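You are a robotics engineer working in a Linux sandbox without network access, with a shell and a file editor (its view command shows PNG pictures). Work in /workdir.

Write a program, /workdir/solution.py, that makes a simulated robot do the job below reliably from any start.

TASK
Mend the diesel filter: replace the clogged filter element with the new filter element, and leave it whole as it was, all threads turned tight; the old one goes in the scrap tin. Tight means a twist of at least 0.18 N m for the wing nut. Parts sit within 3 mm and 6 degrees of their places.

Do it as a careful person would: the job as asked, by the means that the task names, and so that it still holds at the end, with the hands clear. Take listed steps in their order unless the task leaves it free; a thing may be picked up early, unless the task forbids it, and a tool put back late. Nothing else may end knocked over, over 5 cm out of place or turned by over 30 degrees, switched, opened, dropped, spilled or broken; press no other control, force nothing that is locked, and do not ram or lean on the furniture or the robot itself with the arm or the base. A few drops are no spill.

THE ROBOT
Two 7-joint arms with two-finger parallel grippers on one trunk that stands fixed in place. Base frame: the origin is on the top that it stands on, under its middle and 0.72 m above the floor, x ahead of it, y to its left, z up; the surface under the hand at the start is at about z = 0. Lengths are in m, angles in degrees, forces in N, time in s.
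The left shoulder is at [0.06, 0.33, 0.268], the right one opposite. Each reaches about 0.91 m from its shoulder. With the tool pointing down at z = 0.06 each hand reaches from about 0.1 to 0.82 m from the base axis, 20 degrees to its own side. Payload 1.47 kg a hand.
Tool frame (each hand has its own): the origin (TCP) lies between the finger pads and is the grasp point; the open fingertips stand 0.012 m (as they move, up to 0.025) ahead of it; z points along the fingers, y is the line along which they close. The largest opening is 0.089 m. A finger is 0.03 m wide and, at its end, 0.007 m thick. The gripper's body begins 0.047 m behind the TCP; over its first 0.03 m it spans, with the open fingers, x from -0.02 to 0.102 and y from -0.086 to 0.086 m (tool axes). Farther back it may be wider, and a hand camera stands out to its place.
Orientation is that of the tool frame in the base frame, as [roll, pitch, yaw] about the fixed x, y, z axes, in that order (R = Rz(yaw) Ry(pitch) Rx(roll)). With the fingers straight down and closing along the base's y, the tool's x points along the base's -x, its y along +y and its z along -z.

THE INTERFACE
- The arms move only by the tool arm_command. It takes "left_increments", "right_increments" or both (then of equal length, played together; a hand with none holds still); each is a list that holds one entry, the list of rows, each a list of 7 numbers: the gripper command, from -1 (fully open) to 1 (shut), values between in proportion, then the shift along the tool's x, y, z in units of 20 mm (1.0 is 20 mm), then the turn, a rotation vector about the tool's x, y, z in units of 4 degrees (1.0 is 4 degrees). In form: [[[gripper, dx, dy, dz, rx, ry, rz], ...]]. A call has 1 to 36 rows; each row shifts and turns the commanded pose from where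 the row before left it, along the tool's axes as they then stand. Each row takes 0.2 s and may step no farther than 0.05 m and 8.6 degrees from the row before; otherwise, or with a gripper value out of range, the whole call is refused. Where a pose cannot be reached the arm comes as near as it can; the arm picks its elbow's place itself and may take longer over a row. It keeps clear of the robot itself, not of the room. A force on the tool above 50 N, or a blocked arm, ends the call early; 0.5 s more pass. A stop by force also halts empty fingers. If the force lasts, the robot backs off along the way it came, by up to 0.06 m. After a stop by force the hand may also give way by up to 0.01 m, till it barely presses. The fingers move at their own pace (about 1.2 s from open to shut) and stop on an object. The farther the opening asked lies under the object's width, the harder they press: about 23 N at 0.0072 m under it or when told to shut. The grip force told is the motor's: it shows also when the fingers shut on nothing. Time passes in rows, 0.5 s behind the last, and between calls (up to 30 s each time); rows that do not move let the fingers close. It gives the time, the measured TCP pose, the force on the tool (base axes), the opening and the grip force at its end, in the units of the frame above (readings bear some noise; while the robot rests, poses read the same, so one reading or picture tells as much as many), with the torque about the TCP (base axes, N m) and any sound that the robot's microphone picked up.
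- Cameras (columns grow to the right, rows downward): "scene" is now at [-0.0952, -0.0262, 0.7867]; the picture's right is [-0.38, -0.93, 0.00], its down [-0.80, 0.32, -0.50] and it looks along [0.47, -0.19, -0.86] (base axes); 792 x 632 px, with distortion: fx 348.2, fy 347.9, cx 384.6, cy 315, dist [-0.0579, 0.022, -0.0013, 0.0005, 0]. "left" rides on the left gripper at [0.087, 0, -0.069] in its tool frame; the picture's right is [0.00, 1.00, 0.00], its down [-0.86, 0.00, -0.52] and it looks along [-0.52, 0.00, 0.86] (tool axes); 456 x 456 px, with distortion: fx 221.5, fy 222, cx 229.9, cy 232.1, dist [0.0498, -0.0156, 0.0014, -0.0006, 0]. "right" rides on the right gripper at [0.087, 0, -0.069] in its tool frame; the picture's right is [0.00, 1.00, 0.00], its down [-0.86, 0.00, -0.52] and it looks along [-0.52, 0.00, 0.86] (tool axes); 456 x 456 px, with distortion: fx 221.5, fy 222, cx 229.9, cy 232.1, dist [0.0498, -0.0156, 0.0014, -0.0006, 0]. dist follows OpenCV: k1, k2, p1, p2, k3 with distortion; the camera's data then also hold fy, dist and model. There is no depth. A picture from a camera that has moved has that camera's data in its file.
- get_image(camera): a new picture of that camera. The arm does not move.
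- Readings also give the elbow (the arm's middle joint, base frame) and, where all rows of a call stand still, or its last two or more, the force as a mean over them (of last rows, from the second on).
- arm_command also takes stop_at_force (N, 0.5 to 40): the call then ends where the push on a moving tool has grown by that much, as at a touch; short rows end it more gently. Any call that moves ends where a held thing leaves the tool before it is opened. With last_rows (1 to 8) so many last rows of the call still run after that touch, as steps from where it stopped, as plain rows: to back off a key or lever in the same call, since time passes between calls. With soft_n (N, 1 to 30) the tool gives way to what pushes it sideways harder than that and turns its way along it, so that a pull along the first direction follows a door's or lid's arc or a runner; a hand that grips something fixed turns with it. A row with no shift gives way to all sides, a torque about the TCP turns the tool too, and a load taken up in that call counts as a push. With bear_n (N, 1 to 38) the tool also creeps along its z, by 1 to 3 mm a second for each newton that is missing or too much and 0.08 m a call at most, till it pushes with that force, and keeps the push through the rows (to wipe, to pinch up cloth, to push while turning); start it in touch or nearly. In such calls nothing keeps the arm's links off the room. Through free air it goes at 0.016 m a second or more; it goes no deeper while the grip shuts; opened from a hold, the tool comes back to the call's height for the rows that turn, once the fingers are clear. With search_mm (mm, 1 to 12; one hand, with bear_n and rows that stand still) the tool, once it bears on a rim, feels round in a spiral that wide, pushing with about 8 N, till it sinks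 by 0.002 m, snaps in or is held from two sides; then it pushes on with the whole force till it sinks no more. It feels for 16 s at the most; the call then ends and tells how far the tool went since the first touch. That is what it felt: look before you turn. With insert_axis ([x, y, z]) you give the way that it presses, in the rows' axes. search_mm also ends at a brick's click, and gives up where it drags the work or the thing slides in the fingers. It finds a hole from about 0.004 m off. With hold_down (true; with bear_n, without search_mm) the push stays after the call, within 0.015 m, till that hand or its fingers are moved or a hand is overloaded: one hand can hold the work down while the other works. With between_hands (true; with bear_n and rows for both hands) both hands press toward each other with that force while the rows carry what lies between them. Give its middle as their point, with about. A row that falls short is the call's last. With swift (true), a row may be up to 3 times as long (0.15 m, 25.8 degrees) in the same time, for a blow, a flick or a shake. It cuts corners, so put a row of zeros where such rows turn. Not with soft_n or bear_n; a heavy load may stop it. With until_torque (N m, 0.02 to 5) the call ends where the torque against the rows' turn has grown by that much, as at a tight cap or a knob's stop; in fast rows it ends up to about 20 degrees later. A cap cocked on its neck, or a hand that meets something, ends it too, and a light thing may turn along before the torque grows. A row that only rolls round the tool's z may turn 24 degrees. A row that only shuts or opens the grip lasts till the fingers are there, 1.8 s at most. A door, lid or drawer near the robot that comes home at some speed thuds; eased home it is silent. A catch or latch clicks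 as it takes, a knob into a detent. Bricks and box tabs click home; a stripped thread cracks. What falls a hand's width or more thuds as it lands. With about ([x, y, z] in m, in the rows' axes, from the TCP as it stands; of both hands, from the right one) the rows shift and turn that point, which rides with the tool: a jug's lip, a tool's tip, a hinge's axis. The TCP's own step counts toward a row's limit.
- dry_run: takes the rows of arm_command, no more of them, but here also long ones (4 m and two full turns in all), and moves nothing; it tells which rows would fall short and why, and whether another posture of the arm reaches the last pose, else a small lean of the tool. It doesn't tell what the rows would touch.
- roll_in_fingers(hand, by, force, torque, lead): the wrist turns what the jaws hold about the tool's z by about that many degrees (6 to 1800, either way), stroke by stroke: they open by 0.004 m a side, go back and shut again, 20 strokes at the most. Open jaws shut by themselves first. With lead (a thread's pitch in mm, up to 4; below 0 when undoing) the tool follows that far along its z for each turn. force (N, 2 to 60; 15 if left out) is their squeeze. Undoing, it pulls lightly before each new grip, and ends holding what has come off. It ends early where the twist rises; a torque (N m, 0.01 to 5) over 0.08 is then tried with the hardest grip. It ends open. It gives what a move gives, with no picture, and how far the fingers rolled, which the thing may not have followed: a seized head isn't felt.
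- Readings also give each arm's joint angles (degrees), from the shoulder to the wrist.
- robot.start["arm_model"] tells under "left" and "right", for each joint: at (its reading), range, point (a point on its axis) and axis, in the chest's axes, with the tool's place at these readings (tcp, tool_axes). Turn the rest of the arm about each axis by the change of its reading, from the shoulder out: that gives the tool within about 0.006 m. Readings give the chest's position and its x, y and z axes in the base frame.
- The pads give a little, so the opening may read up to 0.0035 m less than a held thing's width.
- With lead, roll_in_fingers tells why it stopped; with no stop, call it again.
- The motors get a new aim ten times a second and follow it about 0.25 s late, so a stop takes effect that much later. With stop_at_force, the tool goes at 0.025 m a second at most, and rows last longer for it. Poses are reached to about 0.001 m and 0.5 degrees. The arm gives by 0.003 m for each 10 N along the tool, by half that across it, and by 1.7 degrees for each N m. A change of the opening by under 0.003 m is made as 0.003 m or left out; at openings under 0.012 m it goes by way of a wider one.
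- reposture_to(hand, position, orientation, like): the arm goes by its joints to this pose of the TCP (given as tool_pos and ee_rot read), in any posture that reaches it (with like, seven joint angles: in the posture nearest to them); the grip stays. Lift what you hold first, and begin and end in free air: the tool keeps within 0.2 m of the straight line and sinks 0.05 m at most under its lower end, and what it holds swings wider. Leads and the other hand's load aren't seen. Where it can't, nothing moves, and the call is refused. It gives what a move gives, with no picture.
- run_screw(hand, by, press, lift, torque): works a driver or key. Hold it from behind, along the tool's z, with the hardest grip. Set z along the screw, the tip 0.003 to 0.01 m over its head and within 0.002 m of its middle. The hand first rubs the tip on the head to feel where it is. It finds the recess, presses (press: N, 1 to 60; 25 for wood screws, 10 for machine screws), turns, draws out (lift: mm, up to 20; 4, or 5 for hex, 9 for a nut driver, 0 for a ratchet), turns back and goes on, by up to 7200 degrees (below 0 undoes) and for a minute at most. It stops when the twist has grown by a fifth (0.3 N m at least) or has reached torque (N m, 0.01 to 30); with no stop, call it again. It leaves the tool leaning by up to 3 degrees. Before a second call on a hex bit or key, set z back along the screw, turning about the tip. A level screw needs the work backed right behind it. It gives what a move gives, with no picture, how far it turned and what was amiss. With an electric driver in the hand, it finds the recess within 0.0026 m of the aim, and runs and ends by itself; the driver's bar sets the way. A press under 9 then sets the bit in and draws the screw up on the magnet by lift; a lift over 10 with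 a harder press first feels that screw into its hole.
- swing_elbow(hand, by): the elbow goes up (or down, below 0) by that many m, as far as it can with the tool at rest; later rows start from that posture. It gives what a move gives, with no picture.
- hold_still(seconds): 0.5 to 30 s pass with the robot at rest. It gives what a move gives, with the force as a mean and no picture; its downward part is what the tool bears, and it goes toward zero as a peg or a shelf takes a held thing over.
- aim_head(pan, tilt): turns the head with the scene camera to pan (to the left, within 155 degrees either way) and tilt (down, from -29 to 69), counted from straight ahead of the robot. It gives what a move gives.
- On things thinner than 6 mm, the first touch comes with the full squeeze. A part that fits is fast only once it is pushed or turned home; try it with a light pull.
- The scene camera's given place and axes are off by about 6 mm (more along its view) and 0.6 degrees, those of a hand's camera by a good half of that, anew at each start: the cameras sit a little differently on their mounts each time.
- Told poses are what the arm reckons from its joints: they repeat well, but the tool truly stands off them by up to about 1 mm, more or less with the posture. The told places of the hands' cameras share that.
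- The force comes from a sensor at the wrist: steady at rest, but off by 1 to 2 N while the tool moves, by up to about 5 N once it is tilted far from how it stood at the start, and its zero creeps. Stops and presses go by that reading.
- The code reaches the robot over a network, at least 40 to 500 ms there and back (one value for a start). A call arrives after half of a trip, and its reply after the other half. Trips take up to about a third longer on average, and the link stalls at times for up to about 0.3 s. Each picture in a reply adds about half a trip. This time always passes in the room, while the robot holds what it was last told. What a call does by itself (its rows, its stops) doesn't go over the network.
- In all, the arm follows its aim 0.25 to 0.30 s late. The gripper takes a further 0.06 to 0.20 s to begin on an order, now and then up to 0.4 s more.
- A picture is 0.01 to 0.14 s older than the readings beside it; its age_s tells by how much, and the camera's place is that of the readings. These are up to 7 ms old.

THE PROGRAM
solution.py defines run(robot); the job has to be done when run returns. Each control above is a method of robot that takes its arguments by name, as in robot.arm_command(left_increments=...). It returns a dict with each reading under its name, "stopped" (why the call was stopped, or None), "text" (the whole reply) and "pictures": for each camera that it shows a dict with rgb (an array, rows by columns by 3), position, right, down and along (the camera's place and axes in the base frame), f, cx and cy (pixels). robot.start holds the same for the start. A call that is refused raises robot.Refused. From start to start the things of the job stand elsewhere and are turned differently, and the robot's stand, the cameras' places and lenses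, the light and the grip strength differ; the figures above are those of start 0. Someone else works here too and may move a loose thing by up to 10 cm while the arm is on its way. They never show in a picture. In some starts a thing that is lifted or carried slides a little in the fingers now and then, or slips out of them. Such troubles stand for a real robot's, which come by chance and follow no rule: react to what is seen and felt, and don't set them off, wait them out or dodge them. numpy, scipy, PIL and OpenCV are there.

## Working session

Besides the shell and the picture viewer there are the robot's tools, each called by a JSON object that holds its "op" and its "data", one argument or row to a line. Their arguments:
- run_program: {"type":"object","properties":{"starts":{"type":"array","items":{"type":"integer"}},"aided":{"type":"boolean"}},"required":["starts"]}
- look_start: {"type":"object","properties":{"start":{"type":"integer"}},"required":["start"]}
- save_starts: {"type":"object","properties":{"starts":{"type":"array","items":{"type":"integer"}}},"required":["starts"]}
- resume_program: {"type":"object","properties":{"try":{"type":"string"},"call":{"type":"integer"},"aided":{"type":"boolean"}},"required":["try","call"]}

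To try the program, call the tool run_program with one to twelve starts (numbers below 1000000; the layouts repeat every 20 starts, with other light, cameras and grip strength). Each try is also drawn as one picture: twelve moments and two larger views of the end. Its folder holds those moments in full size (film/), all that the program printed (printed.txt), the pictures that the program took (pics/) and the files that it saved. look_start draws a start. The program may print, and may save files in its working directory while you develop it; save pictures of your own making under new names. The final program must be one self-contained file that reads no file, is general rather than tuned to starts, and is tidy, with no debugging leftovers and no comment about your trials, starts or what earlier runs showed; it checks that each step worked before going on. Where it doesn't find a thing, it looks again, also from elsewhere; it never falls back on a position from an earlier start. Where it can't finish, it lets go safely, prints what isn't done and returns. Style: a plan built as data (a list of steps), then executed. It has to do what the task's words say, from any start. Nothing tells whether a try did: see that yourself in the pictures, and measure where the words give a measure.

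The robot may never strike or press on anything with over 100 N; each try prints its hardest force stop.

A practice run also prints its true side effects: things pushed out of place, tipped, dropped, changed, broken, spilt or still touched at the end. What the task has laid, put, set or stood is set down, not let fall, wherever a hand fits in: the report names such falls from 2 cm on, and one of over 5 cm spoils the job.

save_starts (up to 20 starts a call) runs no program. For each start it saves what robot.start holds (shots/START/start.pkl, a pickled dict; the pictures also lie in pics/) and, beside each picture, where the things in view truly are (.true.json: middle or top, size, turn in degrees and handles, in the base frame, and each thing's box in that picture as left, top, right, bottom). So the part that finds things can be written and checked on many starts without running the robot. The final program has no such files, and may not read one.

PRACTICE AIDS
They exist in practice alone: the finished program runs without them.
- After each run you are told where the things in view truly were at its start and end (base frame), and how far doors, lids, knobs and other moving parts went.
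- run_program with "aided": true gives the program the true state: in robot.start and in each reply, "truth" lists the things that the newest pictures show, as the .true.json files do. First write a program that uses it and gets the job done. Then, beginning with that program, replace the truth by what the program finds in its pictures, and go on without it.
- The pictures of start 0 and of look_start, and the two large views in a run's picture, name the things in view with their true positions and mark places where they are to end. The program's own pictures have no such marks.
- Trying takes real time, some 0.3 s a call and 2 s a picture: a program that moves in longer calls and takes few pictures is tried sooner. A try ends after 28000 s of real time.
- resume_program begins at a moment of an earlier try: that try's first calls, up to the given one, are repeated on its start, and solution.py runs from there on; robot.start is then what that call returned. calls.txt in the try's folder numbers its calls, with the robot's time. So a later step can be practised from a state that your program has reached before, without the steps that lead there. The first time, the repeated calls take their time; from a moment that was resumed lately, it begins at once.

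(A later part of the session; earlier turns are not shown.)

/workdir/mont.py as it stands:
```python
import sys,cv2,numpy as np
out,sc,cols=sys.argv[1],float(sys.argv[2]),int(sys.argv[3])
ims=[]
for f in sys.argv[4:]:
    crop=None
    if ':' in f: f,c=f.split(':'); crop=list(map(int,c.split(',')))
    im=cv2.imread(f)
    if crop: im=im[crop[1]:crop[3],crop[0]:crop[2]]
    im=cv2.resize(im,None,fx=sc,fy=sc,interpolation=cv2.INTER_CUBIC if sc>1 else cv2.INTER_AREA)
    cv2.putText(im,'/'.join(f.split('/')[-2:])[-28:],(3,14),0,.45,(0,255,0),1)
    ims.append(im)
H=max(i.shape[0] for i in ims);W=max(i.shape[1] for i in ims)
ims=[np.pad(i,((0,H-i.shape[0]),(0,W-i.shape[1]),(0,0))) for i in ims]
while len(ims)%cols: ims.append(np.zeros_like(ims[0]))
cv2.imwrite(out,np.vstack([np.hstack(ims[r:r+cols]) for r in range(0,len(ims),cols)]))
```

{"op": "run_program", "data": {
  "starts": [0]
}}

```text
start 0: the program ran to its end; ended at 74 s after 72 calls; force stops 1, the hardest at 54 N; side effects: none; picture: runs/003_start0/film.png
truly, at the start (base frame, m): new filter element middle [0.406, -0.204, 0.05], turned 57.0 degrees; filter cover middle [0.3, -0.009, 0.106], turned -90.0 degrees; copper washer middle [0.3, -0.009, 0.143], turned -90.0 degrees; wing nut middle [0.3, -0.009, 0.157], turned -90.0 degrees; scrap tin middle [0.24, -0.184, 0.033], turned -90.0 degrees; rubber seal middle [0.321, -0.309, 0.033], turned -90.0 degrees; rubber seal middle [0.379, -0.309, 0.033], turned -90.0 degrees; rubber seal middle [0.263, -0.309, 0.033], turned -90.0 degrees; rubber seal middle [0.205, -0.309, 0.033], turned -90.0 degrees; dust ring middle [0.321, -0.389, 0.033], turned -90.0 degrees; dust ring middle [0.379, -0.389, 0.033], turned -90.0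 degrees; dust ring middle [0.263, -0.389, 0.033], turned -90.0 degrees; filter body middle [0.3, -0.009, 0.084], turned -90.0 degrees; filter board middle [0.3, -0.084, 0.008], turned -90.0 degrees; dust ring middle [0.205, -0.389, 0.033], turned -90.0 degrees; thick short bolt middle [0.452, 0.219, 0.011], turned 67.0 degrees
truly, at the end (base frame, m): new filter element middle [0.406, -0.204, 0.05], turned 57.0 degrees; filter cover middle [0.314, -0.006, 0.106], turned -88.0 degrees; copper washer middle [0.314, -0.006, 0.143], turned -88.0 degrees; wing nut middle [0.314, -0.006, 0.157], turned -88.0 degrees; scrap tin middle [0.24, -0.184, 0.033], turned -90.0 degrees; filter body middle [0.314, -0.006, 0.084], turned -88.0 degrees; filter board middle [0.3, -0.084, 0.008], turned -90.0 degrees; rubber seal middle [0.205, -0.309, 0.033], turned -90.0 degrees; rubber seal middle [0.263, -0.309, 0.033], turned -90.0 degrees; rubber seal middle [0.321, -0.309, 0.033], turned -90.0 degrees; rubber seal middle [0.379, -0.309, 0.033], turned -90.0 degrees; dust ring middle [0.205, -0.389, 0.033], turned -90.0 degrees; thick short bolt middle [0.452, 0.219, 0.011], turned 67.0 degrees; dust ring middle [0.263, -0.389, 0.033], turned -90.0 degrees; big nut middle [0.469, 0.271, 0.009], turned -70.0 degrees; thin short bolt middle [0.478, 0.255, 0.009], turned 105.0 degrees
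joints allow a turn about the tool's z of: [360.0, -20.0] | stops so far: 1, the hardest at 54 N
[68.7] -0.2mm p=[0.1998, -0.0305, 0.1503] r=[-179.9, -0.2, -90.0] F=[0.3, 0.0, 0.3] T=[0.0, 0.05, 0.0] w=0.0 ff=18.9 q=[133.4, -48.0, -63.4, 147.9, -46.3, 67.3, -167.6] stop=None
       right joints allow a turn about the tool's z of: [360.0, -20.0] | stops so far: 1, the hardest at 54 N
[69.5] -0.2mm p=[0.1998, -0.0304, 0.1503] r=[-179.9, -0.2, -90.0] F=[0.3, 0.1, 0.3] T=[-0.02, 0.04, 0.01] w=0.0 ff=18.4 q=[133.4, -48.0, -63.4, 147.9, -46.3, 67.3, -167.6] stop=None
       right joints allow a turn about the tool's z of: [360.0, -20.0] | stops so far: 1, the hardest at 54 N
[70.3] -0.5mm p=[0.1998, -0.0296, 0.1503] r=[-179.9, -0.2, -90.0] F=[0.2, -0.1, 0.2] T=[0.01, 0.04, 0.0] w=0.0 ff=18.3 q=[133.6, -47.8, -63.6, 147.7, -46.2, 67.2, -167.6] stop=None
       right joints allow a turn about the tool's z of: [360.0, -20.0] | stops so far: 1, the hardest at 54 N
[71.1] -0.5mm p=[0.1997, -0.0296, 0.1503] r=[-179.9, -0.2, -90.0] F=[0.3, -0.2, 0.2] T=[0.03, 0.05, 0.01] w=0.0 ff=19.4 q=[133.6, -47.8, -63.5, 147.7, -46.2, 67.2, -167.6] stop=None
       right joints allow a turn about the tool's z of: [360.0, -20.0] | stops so far: 1, the hardest at 54 N
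[72.0] move ->[ 0.2  -0.03  0.15] p=[0.1997, -0.0296, 0.1503] r=[-179.9, -0.2, -90.0] F=[0.2, 0.0, 0.3] T=[0.02, 0.04, 0.01] w=0.0 ff=18.8 q=[133.6, -47.8, -63.5, 147.7, -46.2, 67.2, -167.6] stop=None
       right joints allow a turn about the tool's z of: [360.0, -20.0] | stops so far: 1, the hardest at 54 N
[72.8] move ->[ 0.2  -0.03  0.15] p=[0.201, -0.0302, 0.1493] r=[179.6, 0.0, -90.0] F=[0.2, 0.0, 0.2] T=[0.02, 0.03, 0.01] w=0.0 ff=18.4 q=[133.4, -48.1, -64.0, 147.8, -46.3, 66.9, -168.0] stop=None
       right joints allow a turn about the tool's z of: [360.0, -20.0] | stops so far: 1, the hardest at 54 N
[73.6] move ->[ 0.2  -0.03  0.15] p=[0.1998, -0.0297, 0.1501] r=[-179.7, 0.3, -90.0] F=[0.4, -0.1, 0.6] T=[0.03, 0.07, 0.0] w=0.0 ff=19.0 q=[133.1, -48.1, -63.2, 148.2, -46.6, 66.8, -167.4] stop=None
       right joints allow a turn about the tool's z of: [360.0, -20.0] | stops so far: 1, the hardest at 54 N
[74.4] move ->[ 0.2  -0.03  0.15] p=[0.1998, -0.0297, 0.15] r=[-179.9, -0.2, -90.0] F=[0.2, -0.2, 0.5] T=[0.04, 0.04, 0.01] w=0.0 ff=18.8 q=[133.6, -47.8, -63.5, 147.8, -46.2, 67.1, -167.6] stop=None
       right joints allow a turn about the tool's z of: [360.0, -20.0] | stops so far: 1, the hardest at 54 N
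```

```bash
cd /workdir; R=$(ls -d runs/* | tail -1); echo $R; grep -v "joints allow" $R/printed.txt | sed 's/ q=\[[^]]*\]//' | cut -c1-220; grep -i "touch\|force" $R/printed.txt | grep -v '^\[' | head -3
```

```text
runs/003_start0
[3.0] move ->[0.3  0.35 0.35] p=[0.3003, 0.3498, 0.3504] r=[180.0, 0.0, -180.0] F=[0.0, -0.2, 0.2] T=[0.03, 0.0, 0.0] w=0.0887 ff=0.1 stop=None
[6.1] move ->[ 0.2  -0.03  0.25] p=[0.1998, -0.03, 0.2501] r=[-179.9, -0.1, -89.8] F=[0.2, -0.3, 0.1] T=[0.04, 0.03, 0.0] w=0.0887 ff=0.1 stop=None
[8.4] move ->[ 0.2  -0.03  0.05] p=[0.1958, -0.0247, 0.0665] r=[-175.0, 1.5, -90.4] F=[0.6, 0.2, 0.3] T=[-0.03, 0.07, 0.01] w=0.0887 ff=0.0 stop=stopped in row 7 (right hand): the force on the tool passed its limit at 54
[9.2] jaw 0.089 p=[0.1959, -0.0249, 0.0672] r=[-175.8, 1.4, -90.2] F=[0.0, -0.1, 0.3] T=[0.03, 0.01, 0.0] w=0.0887 ff=0.1 stop=None
[10.8] touch ->[ 0.2  -0.03  0.02] p=[0.196, -0.0256, 0.0627] r=[-176.3, 1.1, -90.2] F=[-0.3, -0.3, 0.5] T=[0.02, -0.01, -0.03] w=0.0887 ff=0.1 stop=stopped in row 5 (right hand): the force on the tool changed by as much
[11.8] still p=[0.1959, -0.0256, 0.0627] r=[-176.4, 1.1, -90.2] F=[-0.1, -0.3, 0.4] T=[0.02, 0.0, -0.03] w=0.0887 ff=0.1 stop=None
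       stops so far: 1, the hardest at 54 N
[12.7] move ->[ 0.2  -0.03  0.05] p=[0.199, -0.0297, 0.0504] r=[-179.1, 0.3, -89.9] F=[-4.9, -1.6, 3.5] T=[0.13, -0.61, -0.09] w=0.0887 ff=0.1 stop=None
[13.6] move ->[ 0.2  -0.03  0.05] p=[0.1984, -0.0298, 0.05] r=[-179.5, 0.0, -90.0] F=[-6.2, -2.4, 3.9] T=[0.2, -0.72, -0.16] w=0.0887 ff=0.1 stop=None
[14.8] jaw 0.075 p=[0.201, -0.0298, 0.0495] r=[179.1, -0.3, -90.1] F=[-0.8, -0.9, 0.1] T=[0.07, 0.0, -0.05] w=0.0749 ff=0.0 stop=None
[16.0] touch ->[ 0.2  -0.03  0.02] p=[0.2009, -0.03, 0.0476] r=[179.1, -0.3, -90.0] F=[-0.2, -0.5, 0.1] T=[0.06, 0.02, -0.01] w=0.0749 ff=0.1 stop=stopped in row 3 (right hand): the force on the tool changed by as much a
[17.1] still p=[0.2009, -0.0299, 0.0476] r=[179.1, -0.3, -90.1] F=[-0.1, -0.5, 0.1] T=[0.06, 0.03, -0.01] w=0.0749 ff=0.1 stop=None
       stops so far: 1, the hardest at 54 N
[17.9] move ->[ 0.2  -0.03  0.05] p=[0.1999, -0.0294, 0.0501] r=[180.0, 0.1, -89.6] F=[0.5, -0.1, 0.4] T=[0.02, 0.07, 0.01] w=0.0749 ff=0.0 stop=None
[18.9] move ->[ 0.2  -0.03  0.05] p=[0.201, -0.0309, 0.05] r=[180.0, 0.1, -90.1] F=[0.1, -0.2, 0.3] T=[0.03, 0.01, -0.01] w=0.0749 ff=0.0 stop=None
[20.1] jaw 0.06 p=[0.2005, -0.0308, 0.0499] r=[180.0, 0.1, -90.1] F=[0.1, -0.1, 0.3] T=[0.01, 0.02, 0.0] w=0.0599 ff=0.1 stop=None
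[22.5] touch ->[ 0.2  -0.03  0.02] p=[0.2009, -0.0297, 0.036] r=[180.0, 0.1, -90.1] F=[0.9, -0.1, 1.1] T=[-0.01, 0.08, 0.01] w=0.0599 ff=0.0 stop=stopped in row 9 (right hand): the force on the tool changed by as much as
[23.6] still p=[0.2006, -0.0297, 0.036] r=[180.0, 0.1, -90.1] F=[0.7, 0.1, 0.7] T=[0.01, 0.08, 0.01] w=0.0599 ff=0.1 stop=None
       stops so far: 1, the hardest at 54 N
[24.4] move ->[ 0.2  -0.03  0.05] p=[0.1999, -0.0309, 0.05] r=[-179.9, 0.1, -90.1] F=[0.2, -0.1, 0.1] T=[0.02, 0.03, 0.0] w=0.0599 ff=0.1 stop=None
[25.4] move ->[ 0.2  -0.03  0.05] p=[0.1996, -0.0289, 0.0501] r=[179.8, -0.4, -90.1] F=[0.3, -0.3, 0.1] T=[0.06, 0.05, -0.01] w=0.0599 ff=0.0 stop=None
[26.4] jaw 0.05 p=[0.1997, -0.0289, 0.05] r=[179.8, -0.4, -90.1] F=[0.4, -0.2, 0.2] T=[0.04, 0.06, 0.0] w=0.05 ff=0.2 stop=None
[28.6] touch ->[ 0.2  -0.03  0.02] p=[0.2, -0.03, 0.0378] r=[180.0, -0.2, -90.1] F=[0.6, 0.0, 0.7] T=[-0.01, 0.07, 0.0] w=0.05 ff=0.0 stop=stopped in row 8 (right hand): the force on the tool changed by as much as was as
[29.7] still p=[0.1999, -0.0299, 0.0378] r=[180.0, -0.2, -90.1] F=[0.5, 0.1, 0.4] T=[-0.03, 0.07, 0.0] w=0.05 ff=0.0 stop=None
       stops so far: 1, the hardest at 54 N
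[30.5] move ->[ 0.2  -0.03  0.05] p=[0.1996, -0.0301, 0.0502] r=[-179.8, 0.3, -89.6] F=[0.5, -0.1, 0.1] T=[0.02, 0.08, 0.0] w=0.05 ff=0.1 stop=None
[31.5] move ->[ 0.2  -0.03  0.05] p=[0.1999, -0.03, 0.05] r=[-180.0, -0.3, -90.1] F=[0.4, -0.2, 0.0] T=[0.03, 0.05, 0.0] w=0.05 ff=0.1 stop=None
[32.7] jaw 0.04 p=[0.1999, -0.0299, 0.05] r=[-180.0, -0.2, -90.1] F=[0.4, -0.3, 0.0] T=[0.04, 0.06, 0.0] w=0.04 ff=0.1 stop=None
[34.9] touch ->[ 0.2  -0.03  0.02] p=[0.2004, -0.03, 0.0391] r=[-180.0, -0.2, -90.1] F=[0.5, -0.5, 1.0] T=[0.02, 0.07, 0.0] w=0.04 ff=0.4 stop=stopped in row 8 (right hand): the force on the tool changed by as much as wa
[36.0] still p=[0.2004, -0.0299, 0.0391] r=[-180.0, -0.2, -90.1] F=[0.4, -0.2, 0.8] T=[0.02, 0.06, 0.02] w=0.04 ff=0.1 stop=None
       stops so far: 1, the hardest at 54 N
[36.8] move ->[ 0.2  -0.03  0.05] p=[0.2001, -0.0302, 0.0498] r=[-180.0, -0.2, -90.0] F=[0.5, 0.1, 0.1] T=[-0.02, 0.07, 0.0] w=0.04 ff=0.0 stop=None
[37.7] move ->[ 0.2  -0.03  0.05] p=[0.2002, -0.03, 0.0509] r=[179.7, 0.4, -90.1] F=[0.4, 0.3, 0.3] T=[-0.04, 0.06, 0.0] w=0.04 ff=0.1 stop=None
[38.9] jaw 0.03 p=[0.1999, -0.0299, 0.0508] r=[179.7, 0.4, -90.1] F=[0.3, 0.2, 0.3] T=[-0.02, 0.05, 0.0] w=0.0301 ff=0.2 stop=None
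[41.0] touch ->[ 0.2  -0.03  0.02] p=[0.1996, -0.0296, 0.0398] r=[-180.0, 0.3, -90.1] F=[0.5, 0.1, 0.6] T=[0.01, 0.06, 0.01] w=0.0301 ff=0.0 stop=stopped in row 7 (right hand): the force on the tool changed by as much as
[42.0] still p=[0.1995, -0.0297, 0.0398] r=[-180.0, 0.3, -90.1] F=[0.5, 0.0, 0.6] T=[0.02, 0.07, 0.0] w=0.0301 ff=0.0 stop=None
       stops so far: 1, the hardest at 54 N
[42.9] move ->[ 0.2  -0.03  0.05] p=[0.1998, -0.0299, 0.05] r=[179.8, -0.1, -90.0] F=[0.3, 0.1, 0.1] T=[-0.01, 0.05, 0.01] w=0.0301 ff=0.1 stop=None
[43.8] move ->[ 0.2  -0.03  0.05] p=[0.1999, -0.0297, 0.0499] r=[-179.7, -0.3, -89.5] F=[0.3, 0.1, 0.2] T=[0.0, 0.05, 0.0] w=0.0301 ff=0.0 stop=None
[44.8] jaw 0.02 p=[0.2, -0.0298, 0.0498] r=[-179.7, -0.3, -90.0] F=[0.3, 0.0, 0.1] T=[0.0, 0.05, 0.0] w=0.02 ff=0.0 stop=None
[46.8] touch ->[ 0.2  -0.03  0.02] p=[0.2009, -0.0302, 0.0405] r=[-179.7, -0.3, -90.0] F=[0.9, -0.2, 0.7] T=[0.03, 0.1, 0.0] w=0.02 ff=0.0 stop=stopped in row 7 (right hand): the force on the tool changed by as much as w
[47.9] still p=[0.2008, -0.0302, 0.0405] r=[-179.7, -0.3, -90.0] F=[0.7, 0.0, 0.6] T=[0.02, 0.09, 0.0] w=0.02 ff=0.1 stop=None
       stops so far: 1, the hardest at 54 N
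[48.7] move ->[ 0.2  -0.03  0.05] p=[0.1998, -0.0298, 0.0501] r=[179.8, 0.5, -90.0] F=[0.3, 0.0, 0.3] T=[0.0, 0.05, 0.0] w=0.02 ff=0.1 stop=None
[49.6] move ->[ 0.2  -0.03  0.05] p=[0.1999, -0.0299, 0.0498] r=[-179.9, -0.3, -90.0] F=[0.4, 0.1, 0.3] T=[-0.01, 0.05, 0.0] w=0.02 ff=0.1 stop=None
[50.9] jaw 0.01 p=[0.2, -0.0298, 0.0498] r=[-179.9, -0.3, -90.0] F=[0.3, 0.0, 0.2] T=[0.0, 0.06, 0.0] w=0.0101 ff=0.1 stop=None
[52.9] touch ->[ 0.2  -0.03  0.02] p=[0.1999, -0.03, 0.0403] r=[-179.9, -0.3, -90.0] F=[0.3, 0.0, 0.2] T=[0.01, 0.06, 0.0] w=0.0101 ff=0.0 stop=stopped in row 7 (right hand): the force on the tool changed by as much as w
[54.0] still p=[0.2, -0.0299, 0.0403] r=[-179.9, -0.3, -90.0] F=[0.4, -0.1, 0.3] T=[0.01, 0.06, 0.01] w=0.0101 ff=0.1 stop=None
       stops so far: 1, the hardest at 54 N
[54.8] move ->[ 0.2  -0.03  0.05] p=[0.1999, -0.0302, 0.0497] r=[179.8, 0.4, -89.9] F=[0.6, 0.2, 0.3] T=[-0.03, 0.1, 0.0] w=0.0101 ff=0.0 stop=None
[55.7] move ->[ 0.2  -0.03  0.05] p=[0.2002, -0.0302, 0.0497] r=[-179.9, -0.3, -90.0] F=[0.5, 0.1, 0.3] T=[-0.01, 0.09, 0.0] w=0.0101 ff=0.1 stop=None
[57.0] jaw 0.0 p=[0.2003, -0.0302, 0.0497] r=[-179.9, -0.3, -90.0] F=[0.5, 0.1, 0.3] T=[-0.02, 0.08, 0.0] w=0.0 ff=19.0 stop=None
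[59.0] touch ->[ 0.2  -0.03  0.02] p=[0.2001, -0.0301, 0.0394] r=[-179.9, -0.3, -90.0] F=[0.4, 0.0, 0.9] T=[-0.03, 0.09, 0.01] w=0.0 ff=18.9 stop=stopped in row 7 (right hand): the force on the tool changed by as much as
[60.1] still p=[0.2001, -0.0301, 0.0394] r=[-179.9, -0.3, -90.0] F=[0.5, 0.0, 0.7] T=[0.0, 0.1, 0.0] w=0.0 ff=18.8 stop=None
       stops so far: 1, the hardest at 54 N
[60.9] move ->[ 0.2  -0.03  0.05] p=[0.1999, -0.0303, 0.0499] r=[179.8, 0.5, -90.0] F=[0.4, 0.0, 0.0] T=[0.0, 0.06, 0.0] w=0.0 ff=19.0 stop=None
[62.2] move ->[ 0.2  -0.03  0.15] p=[0.2002, -0.0298, 0.1506] r=[-179.8, 0.0, -90.0] F=[0.6, 0.1, 0.2] T=[0.0, 0.09, -0.01] w=0.0 ff=19.1 stop=None
[63.0] zero p=[0.2, -0.0296, 0.1504] r=[-179.9, -0.2, -90.0] F=[0.4, 0.0, 0.2] T=[0.01, 0.07, 0.0] w=0.0 ff=18.5 stop=None
[63.9] zero p=[0.1999, -0.0296, 0.1503] r=[-179.9, -0.2, -90.0] F=[0.4, 0.0, 0.3] T=[0.0, 0.05, 0.0] w=0.0 ff=18.9 stop=None
[64.7] zero p=[0.1999, -0.0296, 0.1504] r=[-179.9, -0.2, -90.0] F=[0.4, 0.0, 0.2] T=[0.0, 0.06, 0.01] w=0.0 ff=18.5 stop=None
[65.5] 0.5mm p=[0.1999, -0.0296, 0.1504] r=[-179.9, -0.2, -90.0] F=[0.4, 0.0, 0.2] T=[0.0, 0.05, 0.0] w=0.0 ff=18.7 stop=None
[66.3] 0.5mm p=[0.1998, -0.0305, 0.1503] r=[-179.9, -0.2, -90.0] F=[0.2, 0.2, 0.4] T=[-0.01, 0.04, 0.0] w=0.0 ff=18.8 stop=None
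[67.1] 0.2mm p=[0.1998, -0.0304, 0.1503] r=[-179.9, -0.2, -90.0] F=[0.3, 0.2, 0.3] T=[-0.02, 0.03, 0.01] w=0.0 ff=18.8 stop=None
[67.9] 0.2mm p=[0.1998, -0.0304, 0.1503] r=[-179.9, -0.2, -90.0] F=[0.3, 0.1, 0.3] T=[-0.01, 0.04, 0.01] w=0.0 ff=18.8 stop=None
[68.7] -0.2mm p=[0.1998, -0.0305, 0.1503] r=[-179.9, -0.2, -90.0] F=[0.3, 0.0, 0.3] T=[0.0, 0.05, 0.0] w=0.0 ff=18.9 stop=None
[69.5] -0.2mm p=[0.1998, -0.0304, 0.1503] r=[-179.9, -0.2, -90.0] F=[0.3, 0.1, 0.3] T=[-0.02, 0.04, 0.01] w=0.0 ff=18.4 stop=None
[70.3] -0.5mm p=[0.1998, -0.0296, 0.1503] r=[-179.9, -0.2, -90.0] F=[0.2, -0.1, 0.2] T=[0.01, 0.04, 0.0] w=0.0 ff=18.3 stop=None
[71.1] -0.5mm p=[0.1997, -0.0296, 0.1503] r=[-179.9, -0.2, -90.0] F=[0.3, -0.2, 0.2] T=[0.03, 0.05, 0.01] w=0.0 ff=19.4 stop=None
[72.0] move ->[ 0.2  -0.03  0.15] p=[0.1997, -0.0296, 0.1503] r=[-179.9, -0.2, -90.0] F=[0.2, 0.0, 0.3] T=[0.02, 0.04, 0.01] w=0.0 ff=18.8 stop=None
[72.8] move ->[ 0.2  -0.03  0.15] p=[0.201, -0.0302, 0.1493] r=[179.6, 0.0, -90.0] F=[0.2, 0.0, 0.2] T=[0.02, 0.03, 0.01] w=0.0 ff=18.4 stop=None
[73.6] move ->[ 0.2  -0.03  0.15] p=[0.1998, -0.0297, 0.1501] r=[-179.7, 0.3, -90.0] F=[0.4, -0.1, 0.6] T=[0.03, 0.07, 0.0] w=0.0 ff=19.0 stop=None
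[74.4] move ->[ 0.2  -0.03  0.15] p=[0.1998, -0.0297, 0.15] r=[-179.9, -0.2, -90.0] F=[0.2, -0.2, 0.5] T=[0.04, 0.04, 0.01] w=0.0 ff=18.8 stop=None
       right joints allow a turn about the tool's z of: [360.0, -20.0] | stops so far: 1, the hardest at 54 N | stopped in row 7 (right hand): the force on the tool passed its limit at 54 N (the readings are from after the stop); the commanded pose is now the measured one
       right joints allow a turn about the tool's z of: [360.0, -20.0] | stops so far: 1, the hardest at 54 N | stopped in row 5 (right hand): the force on the tool changed by as much as was asked; the commanded pose now lies on the row's line, as far along as the tool got
       right joints allow a turn about the tool's z of: [360.0, -20.0] | stops so far: 1, the hardest at 54 N | stopped in row 3 (right hand): the force on the tool changed by as much as was asked; the commanded pose now lies on the row's line, as far along as the tool got
```

```bash
cd /workdir; cat > dev/lib0.py <<'E'
import numpy as np, cv2, pickle, os
from scipy.spatial.transform import Rotation as Rot

def rpy(a): return Rot.from_euler('xyz', a, degrees=True).as_matrix()
def Rz(a): return Rot.from_euler('z', a, degrees=True).as_matrix()
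def Ry(a): return Rot.from_euler('y', a, degrees=True).as_matrix()
def Rx(a): return Rot.from_euler('x', a, degrees=True).as_matrix()
DOWN = np.diag([-1., 1., -1.])
CAMP = np.array([0.087, 0, -0.069])
def down(yaw, lean=0):
    return Rz(yaw) @ DOWN @ Ry(lean)
def gcmd(w): return float(np.clip(1 - 2 * w / 0.0887, -1, 1))
def tip(w): return float(np.interp(w, [0,.01,.02,.03,.04,.05,.06,.075,.089], [.0245,.0253,.0253,.0248,.024,.0228,.021,.0172,.012]))

class Bot:
    def __init__(s, robot):
        s.r = robot; s.last = robot.start; s.grip = {'left': -1., 'right': -1.}; s.n = 0; s.cmd = {}
        for h in s.grip:
            s.grip[h] = 1. if s.last[h + '_finger_force'] > 5 else gcmd(s.last[h + '_width'])
            s.sync(h)
        s.truth = {}
        s.note(robot.start)
    def sync(s, h): s.cmd[h] = (s.pos(h), s.rot(h))
    def note(s, rep):
        for t in rep.get('truth') or []:
            s.truth[t['name']] = t
        if 'left_tool_pos' in rep: s.last = rep
        return rep
    def tr(s, *keys):
        for n, t in s.truth.items():
            if any(k in n for k in keys): print('   T', n, t['centre'], t['size'], 'yaw', t['yaw'], 'tilt', t['tilt'], t['foot_top_z'], {k: v for k, v in t.items() if k not in ('name','centre','size','yaw','tilt','foot_top_z','box')})
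    def pos(s, h): return np.array(s.last[h + '_tool_pos'], float)
    def rot(s, h): return rpy(s.last[h + '_ee_rot'])
    def show(s, h, tag=''):
        l = s.last
        f = lambda v, k=1, d=1: '[' + ' '.join(f'{x*k:.{d}f}' for x in v) + ']'
        R = s.rot(h); yaw = np.degrees(np.arctan2(-R[0,1], R[1,1]))
        extra = [x for x in l['text'].split('\n') if not x.startswith(('left_', 'right_', 'time_s', 'chest', 'head', 'left joints', 'right joints', 'stops so', 'truth'))]
        print(f"[{l['time_s']:.0f}] {tag} p={f(l[h+'_tool_pos'],1000)} yaw={yaw:.1f} z={f(R[:2,2],57.3)} F={f(l[h+'_force'])} T={f(l[h+'_torque'],1,2)} w={l[h+'_width']*1000:.1f} ff={l[h+'_finger_force']:.0f} q7={l[h+'_joint angles'][6]:.0f}", ' | '.join(extra)[:330])
    def rows(s, h, p, R, step=0.04, turn=8.0):
        p0, R0 = s.cmd[h]
        rv = Rot.from_matrix(R0.T @ R).as_rotvec(degrees=True)
        n = int(max(1, np.ceil(np.linalg.norm(p - p0) / step - 1e-6), np.ceil(np.linalg.norm(rv) / turn - 1e-6)))
        out = []
        for i in range(n):
            Ri = R0 @ Rot.from_rotvec(rv * i / n, degrees=True).as_matrix()
            out.append([s.grip[h]] + list(Ri.T @ (p - p0) / n / 0.02) + list(rv / n / 4))
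        return [[float(x) for x in r] for r in out]
    def send(s, h, rows, **kw):
        for i in range(0, len(rows), 36):
            s.note(s.r.arm_command(**{h + '_increments': [rows[i:i + 36]]}, **kw))
            p, R = s.cmd[h]; p0, R0 = p, R
            for r in rows[i:i + 36]:
                p = p + R @ np.array(r[1:4]) * 0.02; R = R @ Rot.from_rotvec(np.array(r[4:7]) * 4, degrees=True).as_matrix()
            s.cmd[h] = (p, R)
            if s.last['stopped'] or 'bear_n' in kw or 'soft_n' in kw:
                if "on the row's line" in s.last['text'] and np.linalg.norm(p - p0) > 1e-6:
                    d = (p - p0) / np.linalg.norm(p - p0)
                    s.cmd[h] = (p0 + d * ((s.pos(h) - p0) @ d), R0)
                else: s.sync(h)
                break
        return s.last
    def move(s, h, p, R=None, step=0.04, turn=8.0, tag='move', **kw):
        R = s.cmd[h][1] if R is None else R
        s.send(h, s.rows(h, np.array(p, float), R, step, turn), **kw)
        s.show(h, tag)
        return s.last
    def rel(s, h, d, **kw): return s.move(h, s.cmd[h][0] + np.array(d), **kw)
    def roll(s, h, by, dz=0, per=20, **kw):
        n = int(np.ceil(abs(by) / per))
        s.send(h, [[s.grip[h], 0, 0, dz / n / 0.02, 0, 0, by / n / 4]] * n, **kw); s.show(h, f'roll {by}')
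    def jaw(s, h, w, n=1):
        s.grip[h] = gcmd(w)
        s.send(h, [[s.grip[h], 0, 0, 0, 0, 0, 0]] * n); s.show(h, f'jaw {w}')
    def still(s, h, t=0.5):
        s.note(s.r.hold_still(seconds=t)); s.show(h, 'still')
    def snap(s, cam, name):
        rep = s.note(s.r.get_image(camera=cam))
        pic = rep['pictures'][cam]
        cv2.imwrite(f'{name}.png', pic['rgb'][:, :, ::-1])
        pickle.dump(dict(pic=pic, truth=rep.get('truth'), rep={k: v for k, v in s.last.items() if k != 'pictures'}), open(f'{name}.pkl', 'wb'))
        return pic
    def look(s, h, target, dist, R, name, **kw):
        along = R @ np.array([-0.5155, 0, 0.857])
        s.move(h, np.array(target) - along * dist - R @ CAMP, R, **kw)
        return s.snap(h, name)
E
cat > dev/e3.py <<'E'
def run(robot):
    b = Bot(robot); h = 'right'
    F = np.array(b.truth['filter body']['centre']); F[2] = 0
    Z = np.array([0, 0, 1.])
    b.move('left', [0.3, 0.35, 0.35], down(0))
    b.move('left', [0.3, 0.3, 0.25], down(-80, -30))
    b.jaw('left', 0.089)
    b.look('left', F + Z * 0.14, 0.25, down(-80, -40), 'l0')
    b.move(h, F + Z * 0.25, down(-90))
    b.jaw(h, 0.06)
    b.move(h, F + Z * 0.173, down(-90), step=0.02)
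    b.snap(h, 'r0'); b.snap('left', 'l1')
    b.jaw(h, 0)
    b.snap(h, 'r1')
    for k in range(10):
        for j in range(3 if k == 0 else 1):
            b.roll(h, -60 if k == 0 else -180, per=15)
        b.still(h)
        b.snap('left', f'l2_{k}'); b.tr('wing', 'body')
        z = b.cmd[h][0][2]
        b.rel(h, Z * 0.001, step=0.0005); b.still(h)
        b.rel(h, Z * 0.001, step=0.0005); b.still(h)
        if b.last[h + '_force'][2] > -1.5: 
            print('free'); break
        b.rel(h, -Z * 0.0015)
        b.jaw(h, 0.062)
        b.roll(h, 180, per=23)
        b.jaw(h, 0)
    b.rel(h, Z * 0.03, step=0.005, stop_at_force=8)
    b.snap(h, 'r3'); b.snap('left', 'l3'); b.tr('wing', 'body', 'washer')
E
cat dev/lib0.py dev/e3.py > solution.py; cat > last.sh <<'E'
R=$(ls -d /workdir/runs/* | tail -1); echo $R; cat $R/printed.txt
E
chmod +x last.sh
```

```text
(no output)
```

{"op": "run_program", "data": {
  "starts": [0],
  "aided": true
}}

```text
start 0: the program ran to its end; ended at 29 s after 24 calls; force stops 0; side effects: df nut is still touched; picture: runs/004_start0/film.png
truly, at the start (base frame, m): new filter element middle [0.406, -0.204, 0.05], turned 57.0 degrees; filter cover middle [0.3, -0.009, 0.106], turned -90.0 degrees; copper washer middle [0.3, -0.009, 0.143], turned -90.0 degrees; wing nut middle [0.3, -0.009, 0.157], turned -90.0 degrees; scrap tin middle [0.24, -0.184, 0.033], turned -90.0 degrees; rubber seal middle [0.321, -0.309, 0.033], turned -90.0 degrees; rubber seal middle [0.379, -0.309, 0.033], turned -90.0 degrees; rubber seal middle [0.263, -0.309, 0.033], turned -90.0 degrees; rubber seal middle [0.205, -0.309, 0.033], turned -90.0 degrees; dust ring middle [0.321, -0.389, 0.033], turned -90.0 degrees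; dust ring middle [0.379, -0.389, 0.033], turned -90.0 degrees; dust ring middle [0.263, -0.389, 0.033], turned -90.0 degrees; filter body middle [0.3, -0.009, 0.084], turned -90.0 degrees; filter board middle [0.3, -0.084, 0.008], turned -90.0 degrees; dust ring middle [0.205, -0.389, 0.033], turned -90.0 degrees; thick short bolt middle [0.452, 0.219, 0.011], turned 67.0 degrees
truly, at the end (base frame, m): new filter element middle [0.406, -0.204, 0.05], turned 57.0 degrees; filter cover middle [0.3, -0.009, 0.106], turned -90.0 degrees; copper washer middle [0.3, -0.009, 0.143], turned -90.0 degrees; wing nut middle [0.3, -0.009, 0.158], turned 90.0 degrees; scrap tin middle [0.24, -0.184, 0.033], turned -90.0 degrees; filter body middle [0.3, -0.009, 0.084], turned -90.0 degrees; filter board middle [0.3, -0.084, 0.008], turned -90.0 degrees; thick short bolt middle [0.452, 0.219, 0.011], turned 67.0 degrees; small nut middle [0.476, 0.237, 0.007], turned -30.0 degrees; thin short bolt middle [0.478, 0.255, 0.009], turned 105.0 degrees; small nut middle [0.492, 0.226, 0.007], turned -50.0 degrees; big nut middle [0.469, 0.271, 0.009], turned -70.0 degrees; flat washer middle [0.503, 0.243, 0.005], turned -90.0 degrees; big nut middle [0.495, 0.277, 0.009], turned -90.0 degrees; ball stud middle [0.544, 0.262, 0.016], turned to -0.0 degrees (shut 0.0, open 22.0); rubber seal middle [0.321, -0.309, 0.033], turned -90.0 degrees
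truly, parts that move: ball stud turns from 0 (shut) to 22 (open) degrees: -0 at the start, -0 to -0 on the way, -0 at the end
d (1 is at the shoulder); short by 0.005 m and 4.0 degrees)
[7] jaw 0.089 p=[300.0 311.4 273.2] yaw=-61.9 z=[7.9 -21.9] F=[0.3 0.9 1.2] T=[-0.05 0.08 -0.03] w=88.7 ff=0 q7=-175 
[9] move p=[332.9 130.4 231.0] yaw=-62.1 z=[12.1 -29.5] F=[-0.2 1.3 1.6] T=[-0.01 0.06 -0.03] w=88.7 ff=0 q7=-161 
[13] move p=[299.3 -9.3 250.0] yaw=-90.2 z=[-0.1 0.1] F=[0.3 -0.1 -0.1] T=[0.03 0.04 0.01] w=88.7 ff=0 q7=-37 
[14] jaw 0.06 p=[299.3 -9.4 250.2] yaw=-90.1 z=[0.0 0.1] F=[0.4 -0.1 0.1] T=[0.03 0.05 0.01] w=59.9 ff=0 q7=-37 
[15] move p=[300.3 -8.9 173.1] yaw=-90.1 z=[-0.1 0.0] F=[0.0 -0.1 0.3] T=[0.03 0.01 0.00] w=59.9 ff=0 q7=-37 
[17] jaw 0 p=[300.1 -9.0 173.3] yaw=-90.1 z=[0.0 0.1] F=[0.7 0.1 0.2] T=[0.02 0.00 0.00] w=19.3 ff=23 q7=-37 
[19] roll -60 p=[300.2 -9.0 173.5] yaw=-29.9 z=[-0.2 0.1] F=[0.0 -0.3 0.7] T=[0.04 0.00 0.01] w=19.3 ff=23 q7=-97 
[20] roll -60 p=[300.2 -9.0 173.5] yaw=30.1 z=[-0.2 -0.1] F=[0.3 0.0 0.5] T=[0.00 0.03 -0.03] w=19.3 ff=23 q7=-156 
[22] roll -60 p=[300.1 -9.0 176.9] yaw=89.9 z=[-0.0 -0.1] F=[-2.2 -5.9 12.2] T=[-0.07 0.12 0.01] w=17.3 ff=23 q7=-175 
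[23] still p=[300.1 -8.9 176.9] yaw=90.1 z=[-0.1 -0.2] F=[-2.5 -6.6 13.4] T=[-0.11 0.15 0.02] w=17.3 ff=23 q7=-176 
   T wing nut [0.3, -0.009, 0.157] [0.049, 0.021, 0.024] yaw 69.0 tilt 0 [0.146, 0.169] {}
   T filter body [0.3, -0.009, 0.084] [0.14, 0.09, 0.138] yaw -90.0 tilt 0 [0.015, 0.153] {}
[24] move p=[300.1 -8.9 176.9] yaw=90.1 z=[-0.1 -0.2] F=[-1.6 -5.9 11.3] T=[-0.08 0.19 0.03] w=17.3 ff=24 q7=-176 
[25] still p=[300.1 -8.8 176.9] yaw=90.1 z=[-0.1 -0.2] F=[-1.7 -5.8 11.2] T=[-0.08 0.17 0.03] w=17.3 ff=22 q7=-176 
[26] move p=[300.1 -8.8 176.9] yaw=90.1 z=[-0.1 -0.2] F=[-1.3 -4.8 9.1] T=[-0.06 0.16 0.03] w=17.3 ff=23 q7=-176 
[28] still p=[300.1 -8.8 176.9] yaw=90.1 z=[-0.1 -0.2] F=[-1.3 -4.8 9.0] T=[-0.07 0.14 0.03] w=17.3 ff=23 q7=-176 
free
[29] move p=[300.0 -8.7 185.3] yaw=89.9 z=[0.2 0.2] F=[-2.0 -6.3 13.1] T=[-0.06 0.14 0.01] w=4.0 ff=21 q7=-175 stopped in row 4 (right hand): the force on the tool changed by as much as was asked; the commanded pose now lies on the row's line, as far along as the tool got
   T copper washer [0.3, -0.009, 0.143] [0.03, 0.029, 0.005] yaw -90.0 tilt 0 [0.14, 0.145] {}
   T wing nut [0.3, -0.009, 0.158] [0.049, 0.021, 0.024] yaw 90.0 tilt 0 [0.146, 0.169] {}
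   T filter body [0.3, -0.009, 0.084] [0.14, 0.09, 0.138] yaw -90.0 tilt 0 [0.015, 0.153] {}
   T flat washer [0.503, 0.243, 0.005] [0.018, 0.018, 0.002] yaw -90.0 tilt 0 [0.004, 0.006] {}
```

```bash
cd /workdir; ./last.sh | head -60
```

```text
/workdir/runs/004_start0
[3] move p=[300.3 349.8 350.4] yaw=0.0 z=[-0.0 0.0] F=[0.0 -0.2 0.2] T=[0.03 0.00 0.00] w=88.7 ff=0 q7=-161 
[6] move p=[300.2 311.6 273.4] yaw=-61.8 z=[7.9 -21.8] F=[0.0 0.5 1.3] T=[0.03 0.06 0.00] w=88.7 ff=0 q7=-175 left hand out of reach, approached as far as the arm can: row 9 (row 9: joint 2, 7 at its end (1 is at the shoulder); short by 0.005 m and 4.0 degrees)
[7] jaw 0.089 p=[300.0 311.4 273.2] yaw=-61.9 z=[7.9 -21.9] F=[0.3 0.9 1.2] T=[-0.05 0.08 -0.03] w=88.7 ff=0 q7=-175 
[9] move p=[332.9 130.4 231.0] yaw=-62.1 z=[12.1 -29.5] F=[-0.2 1.3 1.6] T=[-0.01 0.06 -0.03] w=88.7 ff=0 q7=-161 
[13] move p=[299.3 -9.3 250.0] yaw=-90.2 z=[-0.1 0.1] F=[0.3 -0.1 -0.1] T=[0.03 0.04 0.01] w=88.7 ff=0 q7=-37 
[14] jaw 0.06 p=[299.3 -9.4 250.2] yaw=-90.1 z=[0.0 0.1] F=[0.4 -0.1 0.1] T=[0.03 0.05 0.01] w=59.9 ff=0 q7=-37 
[15] move p=[300.3 -8.9 173.1] yaw=-90.1 z=[-0.1 0.0] F=[0.0 -0.1 0.3] T=[0.03 0.01 0.00] w=59.9 ff=0 q7=-37 
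[17] jaw 0 p=[300.1 -9.0 173.3] yaw=-90.1 z=[0.0 0.1] F=[0.7 0.1 0.2] T=[0.02 0.00 0.00] w=19.3 ff=23 q7=-37 
[19] roll -60 p=[300.2 -9.0 173.5] yaw=-29.9 z=[-0.2 0.1] F=[0.0 -0.3 0.7] T=[0.04 0.00 0.01] w=19.3 ff=23 q7=-97 
[20] roll -60 p=[300.2 -9.0 173.5] yaw=30.1 z=[-0.2 -0.1] F=[0.3 0.0 0.5] T=[0.00 0.03 -0.03] w=19.3 ff=23 q7=-156 
[22] roll -60 p=[300.1 -9.0 176.9] yaw=89.9 z=[-0.0 -0.1] F=[-2.2 -5.9 12.2] T=[-0.07 0.12 0.01] w=17.3 ff=23 q7=-175 
[23] still p=[300.1 -8.9 176.9] yaw=90.1 z=[-0.1 -0.2] F=[-2.5 -6.6 13.4] T=[-0.11 0.15 0.02] w=17.3 ff=23 q7=-176 
   T wing nut [0.3, -0.009, 0.157] [0.049, 0.021, 0.024] yaw 69.0 tilt 0 [0.146, 0.169] {}
   T filter body [0.3, -0.009, 0.084] [0.14, 0.09, 0.138] yaw -90.0 tilt 0 [0.015, 0.153] {}
[24] move p=[300.1 -8.9 176.9] yaw=90.1 z=[-0.1 -0.2] F=[-1.6 -5.9 11.3] T=[-0.08 0.19 0.03] w=17.3 ff=24 q7=-176 
[25] still p=[300.1 -8.8 176.9] yaw=90.1 z=[-0.1 -0.2] F=[-1.7 -5.8 11.2] T=[-0.08 0.17 0.03] w=17.3 ff=22 q7=-176 
[26] move p=[300.1 -8.8 176.9] yaw=90.1 z=[-0.1 -0.2] F=[-1.3 -4.8 9.1] T=[-0.06 0.16 0.03] w=17.3 ff=23 q7=-176 
[28] still p=[300.1 -8.8 176.9] yaw=90.1 z=[-0.1 -0.2] F=[-1.3 -4.8 9.0] T=[-0.07 0.14 0.03] w=17.3 ff=23 q7=-176 
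free
[29] move p=[300.0 -8.7 185.3] yaw=89.9 z=[0.2 0.2] F=[-2.0 -6.3 13.1] T=[-0.06 0.14 0.01] w=4.0 ff=21 q7=-175 stopped in row 4 (right hand): the force on the tool changed by as much as was asked; the commanded pose now lies on the row's line, as far along as the tool got
   T copper washer [0.3, -0.009, 0.143] [0.03, 0.029, 0.005] yaw -90.0 tilt 0 [0.14, 0.145] {}
   T wing nut [0.3, -0.009, 0.158] [0.049, 0.021, 0.024] yaw 90.0 tilt 0 [0.146, 0.169] {}
   T filter body [0.3, -0.009, 0.084] [0.14, 0.09, 0.138] yaw -90.0 tilt 0 [0.015, 0.153] {}
   T flat washer [0.503, 0.243, 0.005] [0.018, 0.018, 0.002] yaw -90.0 tilt 0 [0.004, 0.006] {}
```

```bash
cd /workdir; R=runs/004_start0; python3 mont.py pics/a.png 2.2 3 $R/l0.png:110,110,350,350 $R/l1.png:110,110,350,350 $R/l2_0.png:110,110,350,350 $R/r0.png:110,110,350,350 $R/r1.png:110,110,350,350 $R/r3.png:110,110,350,350 $R/l3.png:110,110,350,350
```

```text
(no output)
```

View /workdir/pics/a.png

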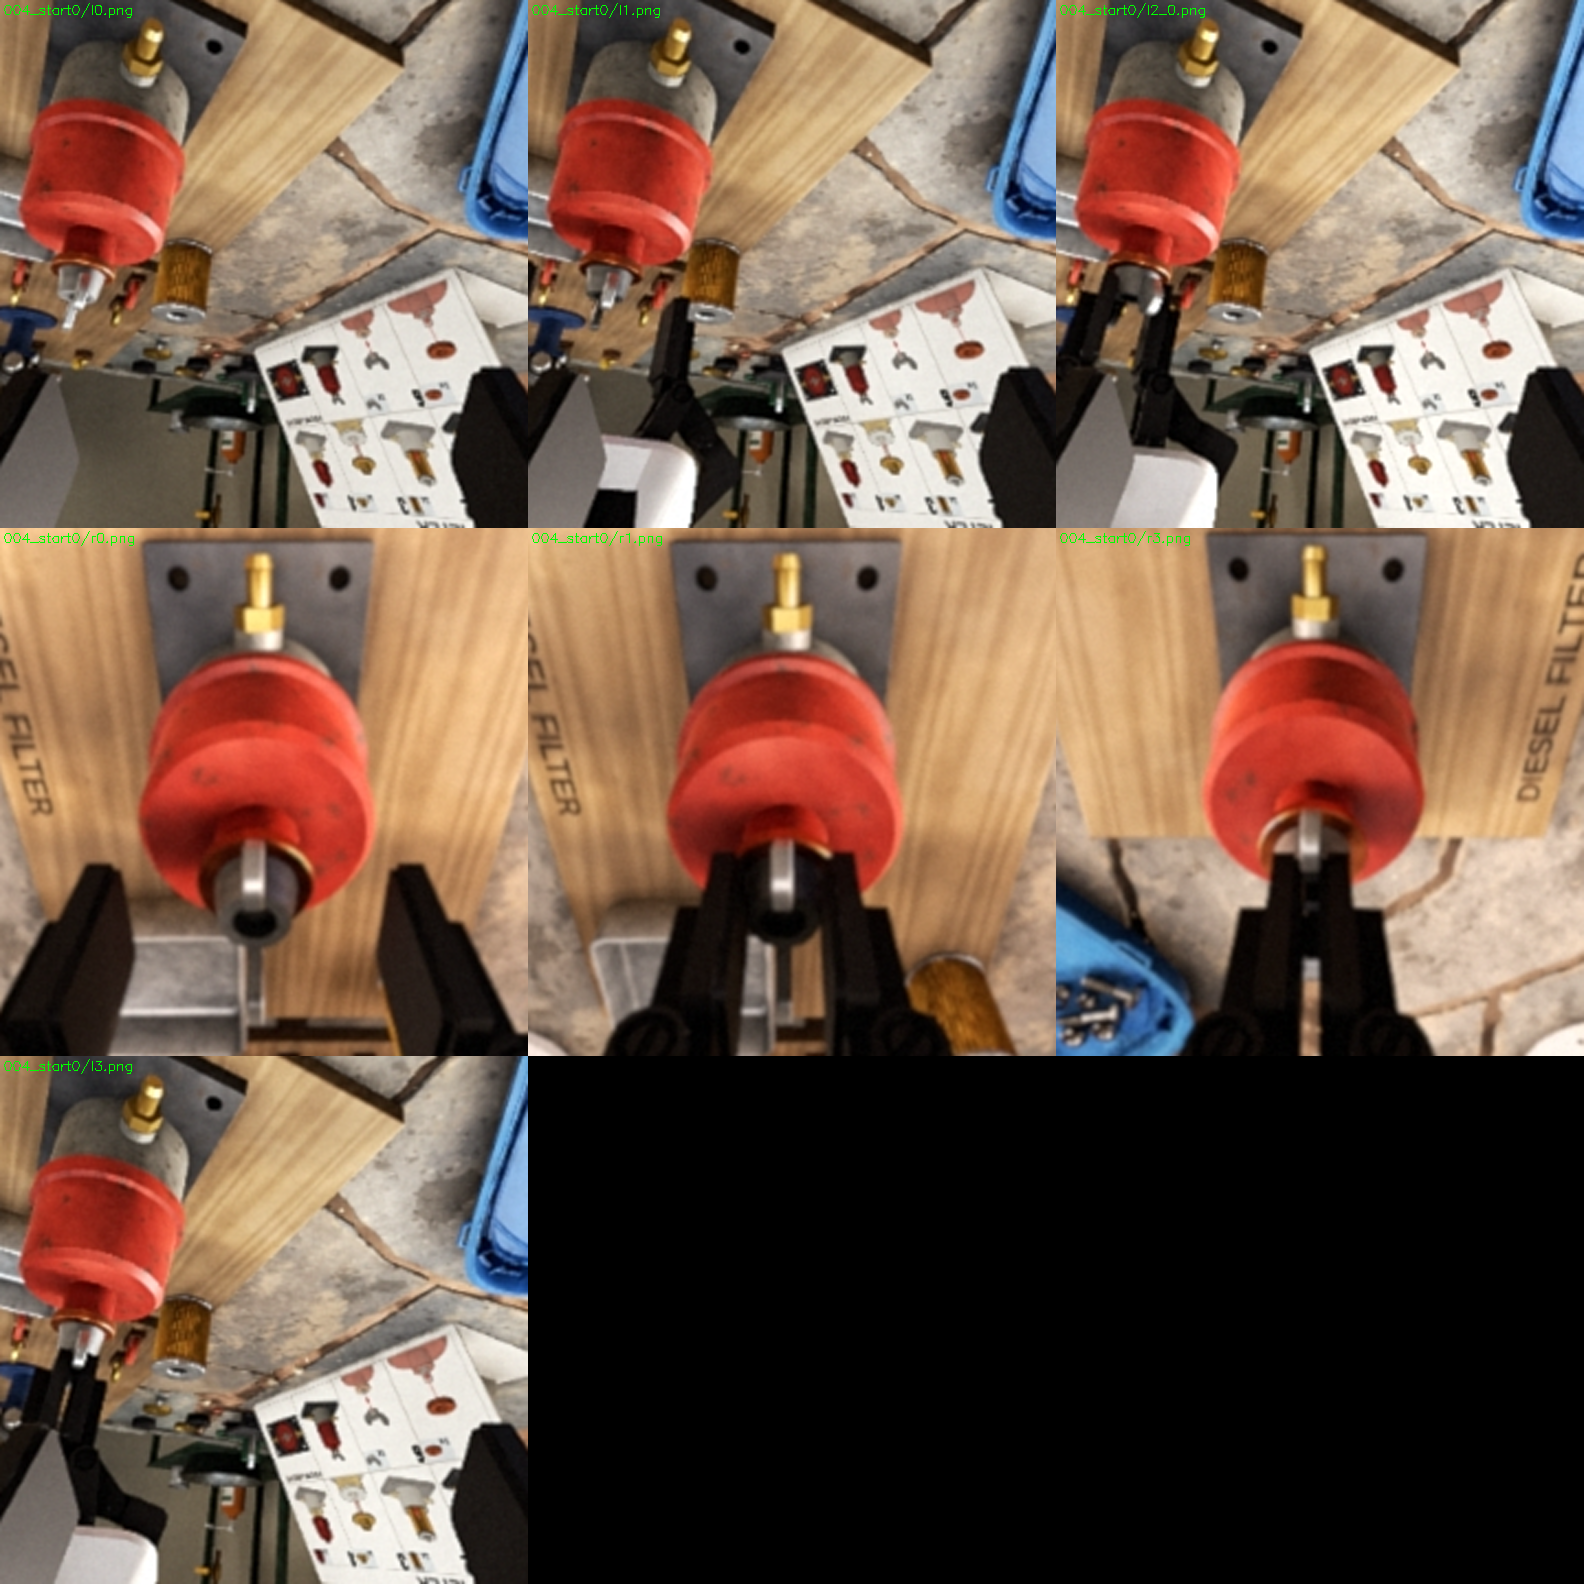

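```bash
cd /workdir; cat > dev/e3.py <<'E'
def run(robot):
    b = Bot(robot); h = 'right'
    F = np.array(b.truth['filter body']['centre']); F[2] = 0
    Z = np.array([0, 0, 1.])
    b.move('left', [0.3, 0.35, 0.35], down(0))
    b.move('left', [0.25, 0.25, 0.25], down(-45, -30))
    b.look('left', F + Z * 0.15, 0.27, down(-50, -45), 'l0')
    b.move(h, F + Z * 0.25, down(-90))
    b.jaw(h, 0.02)
    b.move(h, F + Z * 0.19, down(-90), step=0.02)
    b.move(h, F + Z * 0.175, down(-90), step=0.001, stop_at_force=2) if 0 else None
    b.jaw(h, 0.012)
    b.move(h, F + Z * 0.175, down(-90), step=0.001, stop_at_force=2)
    b.rel(h, Z*0.001)
    b.jaw(h, 0)
    b.snap(h, 'r1'); b.snap('left', 'l1')
    for k in range(14):
        if k == 0:
            for j in range(6): b.roll(h, -5, per=5)
            b.roll(h, -60, per=15)
        else: b.roll(h, -180, per=20, dz=-0.0007)
        b.snap('left', f'l2_{k}'); b.tr('wing')
        b.rel(h, Z * 0.002, step=0.001); b.still(h)
        if b.last[h + '_force'][2] > -1.5: 
            print('free'); break
        b.rel(h, -Z * 0.002)
        b.jaw(h, 0.06)
        b.roll(h, 180, per=23)
        b.jaw(h, 0)
    b.rel(h, Z * 0.03, step=0.005, stop_at_force=8)
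    b.snap(h, 'r3'); b.snap('left', 'l3'); b.tr('wing', 'body', 'copper')
E
cat dev/lib0.py dev/e3.py > solution.py
```

```text
(no output)
```

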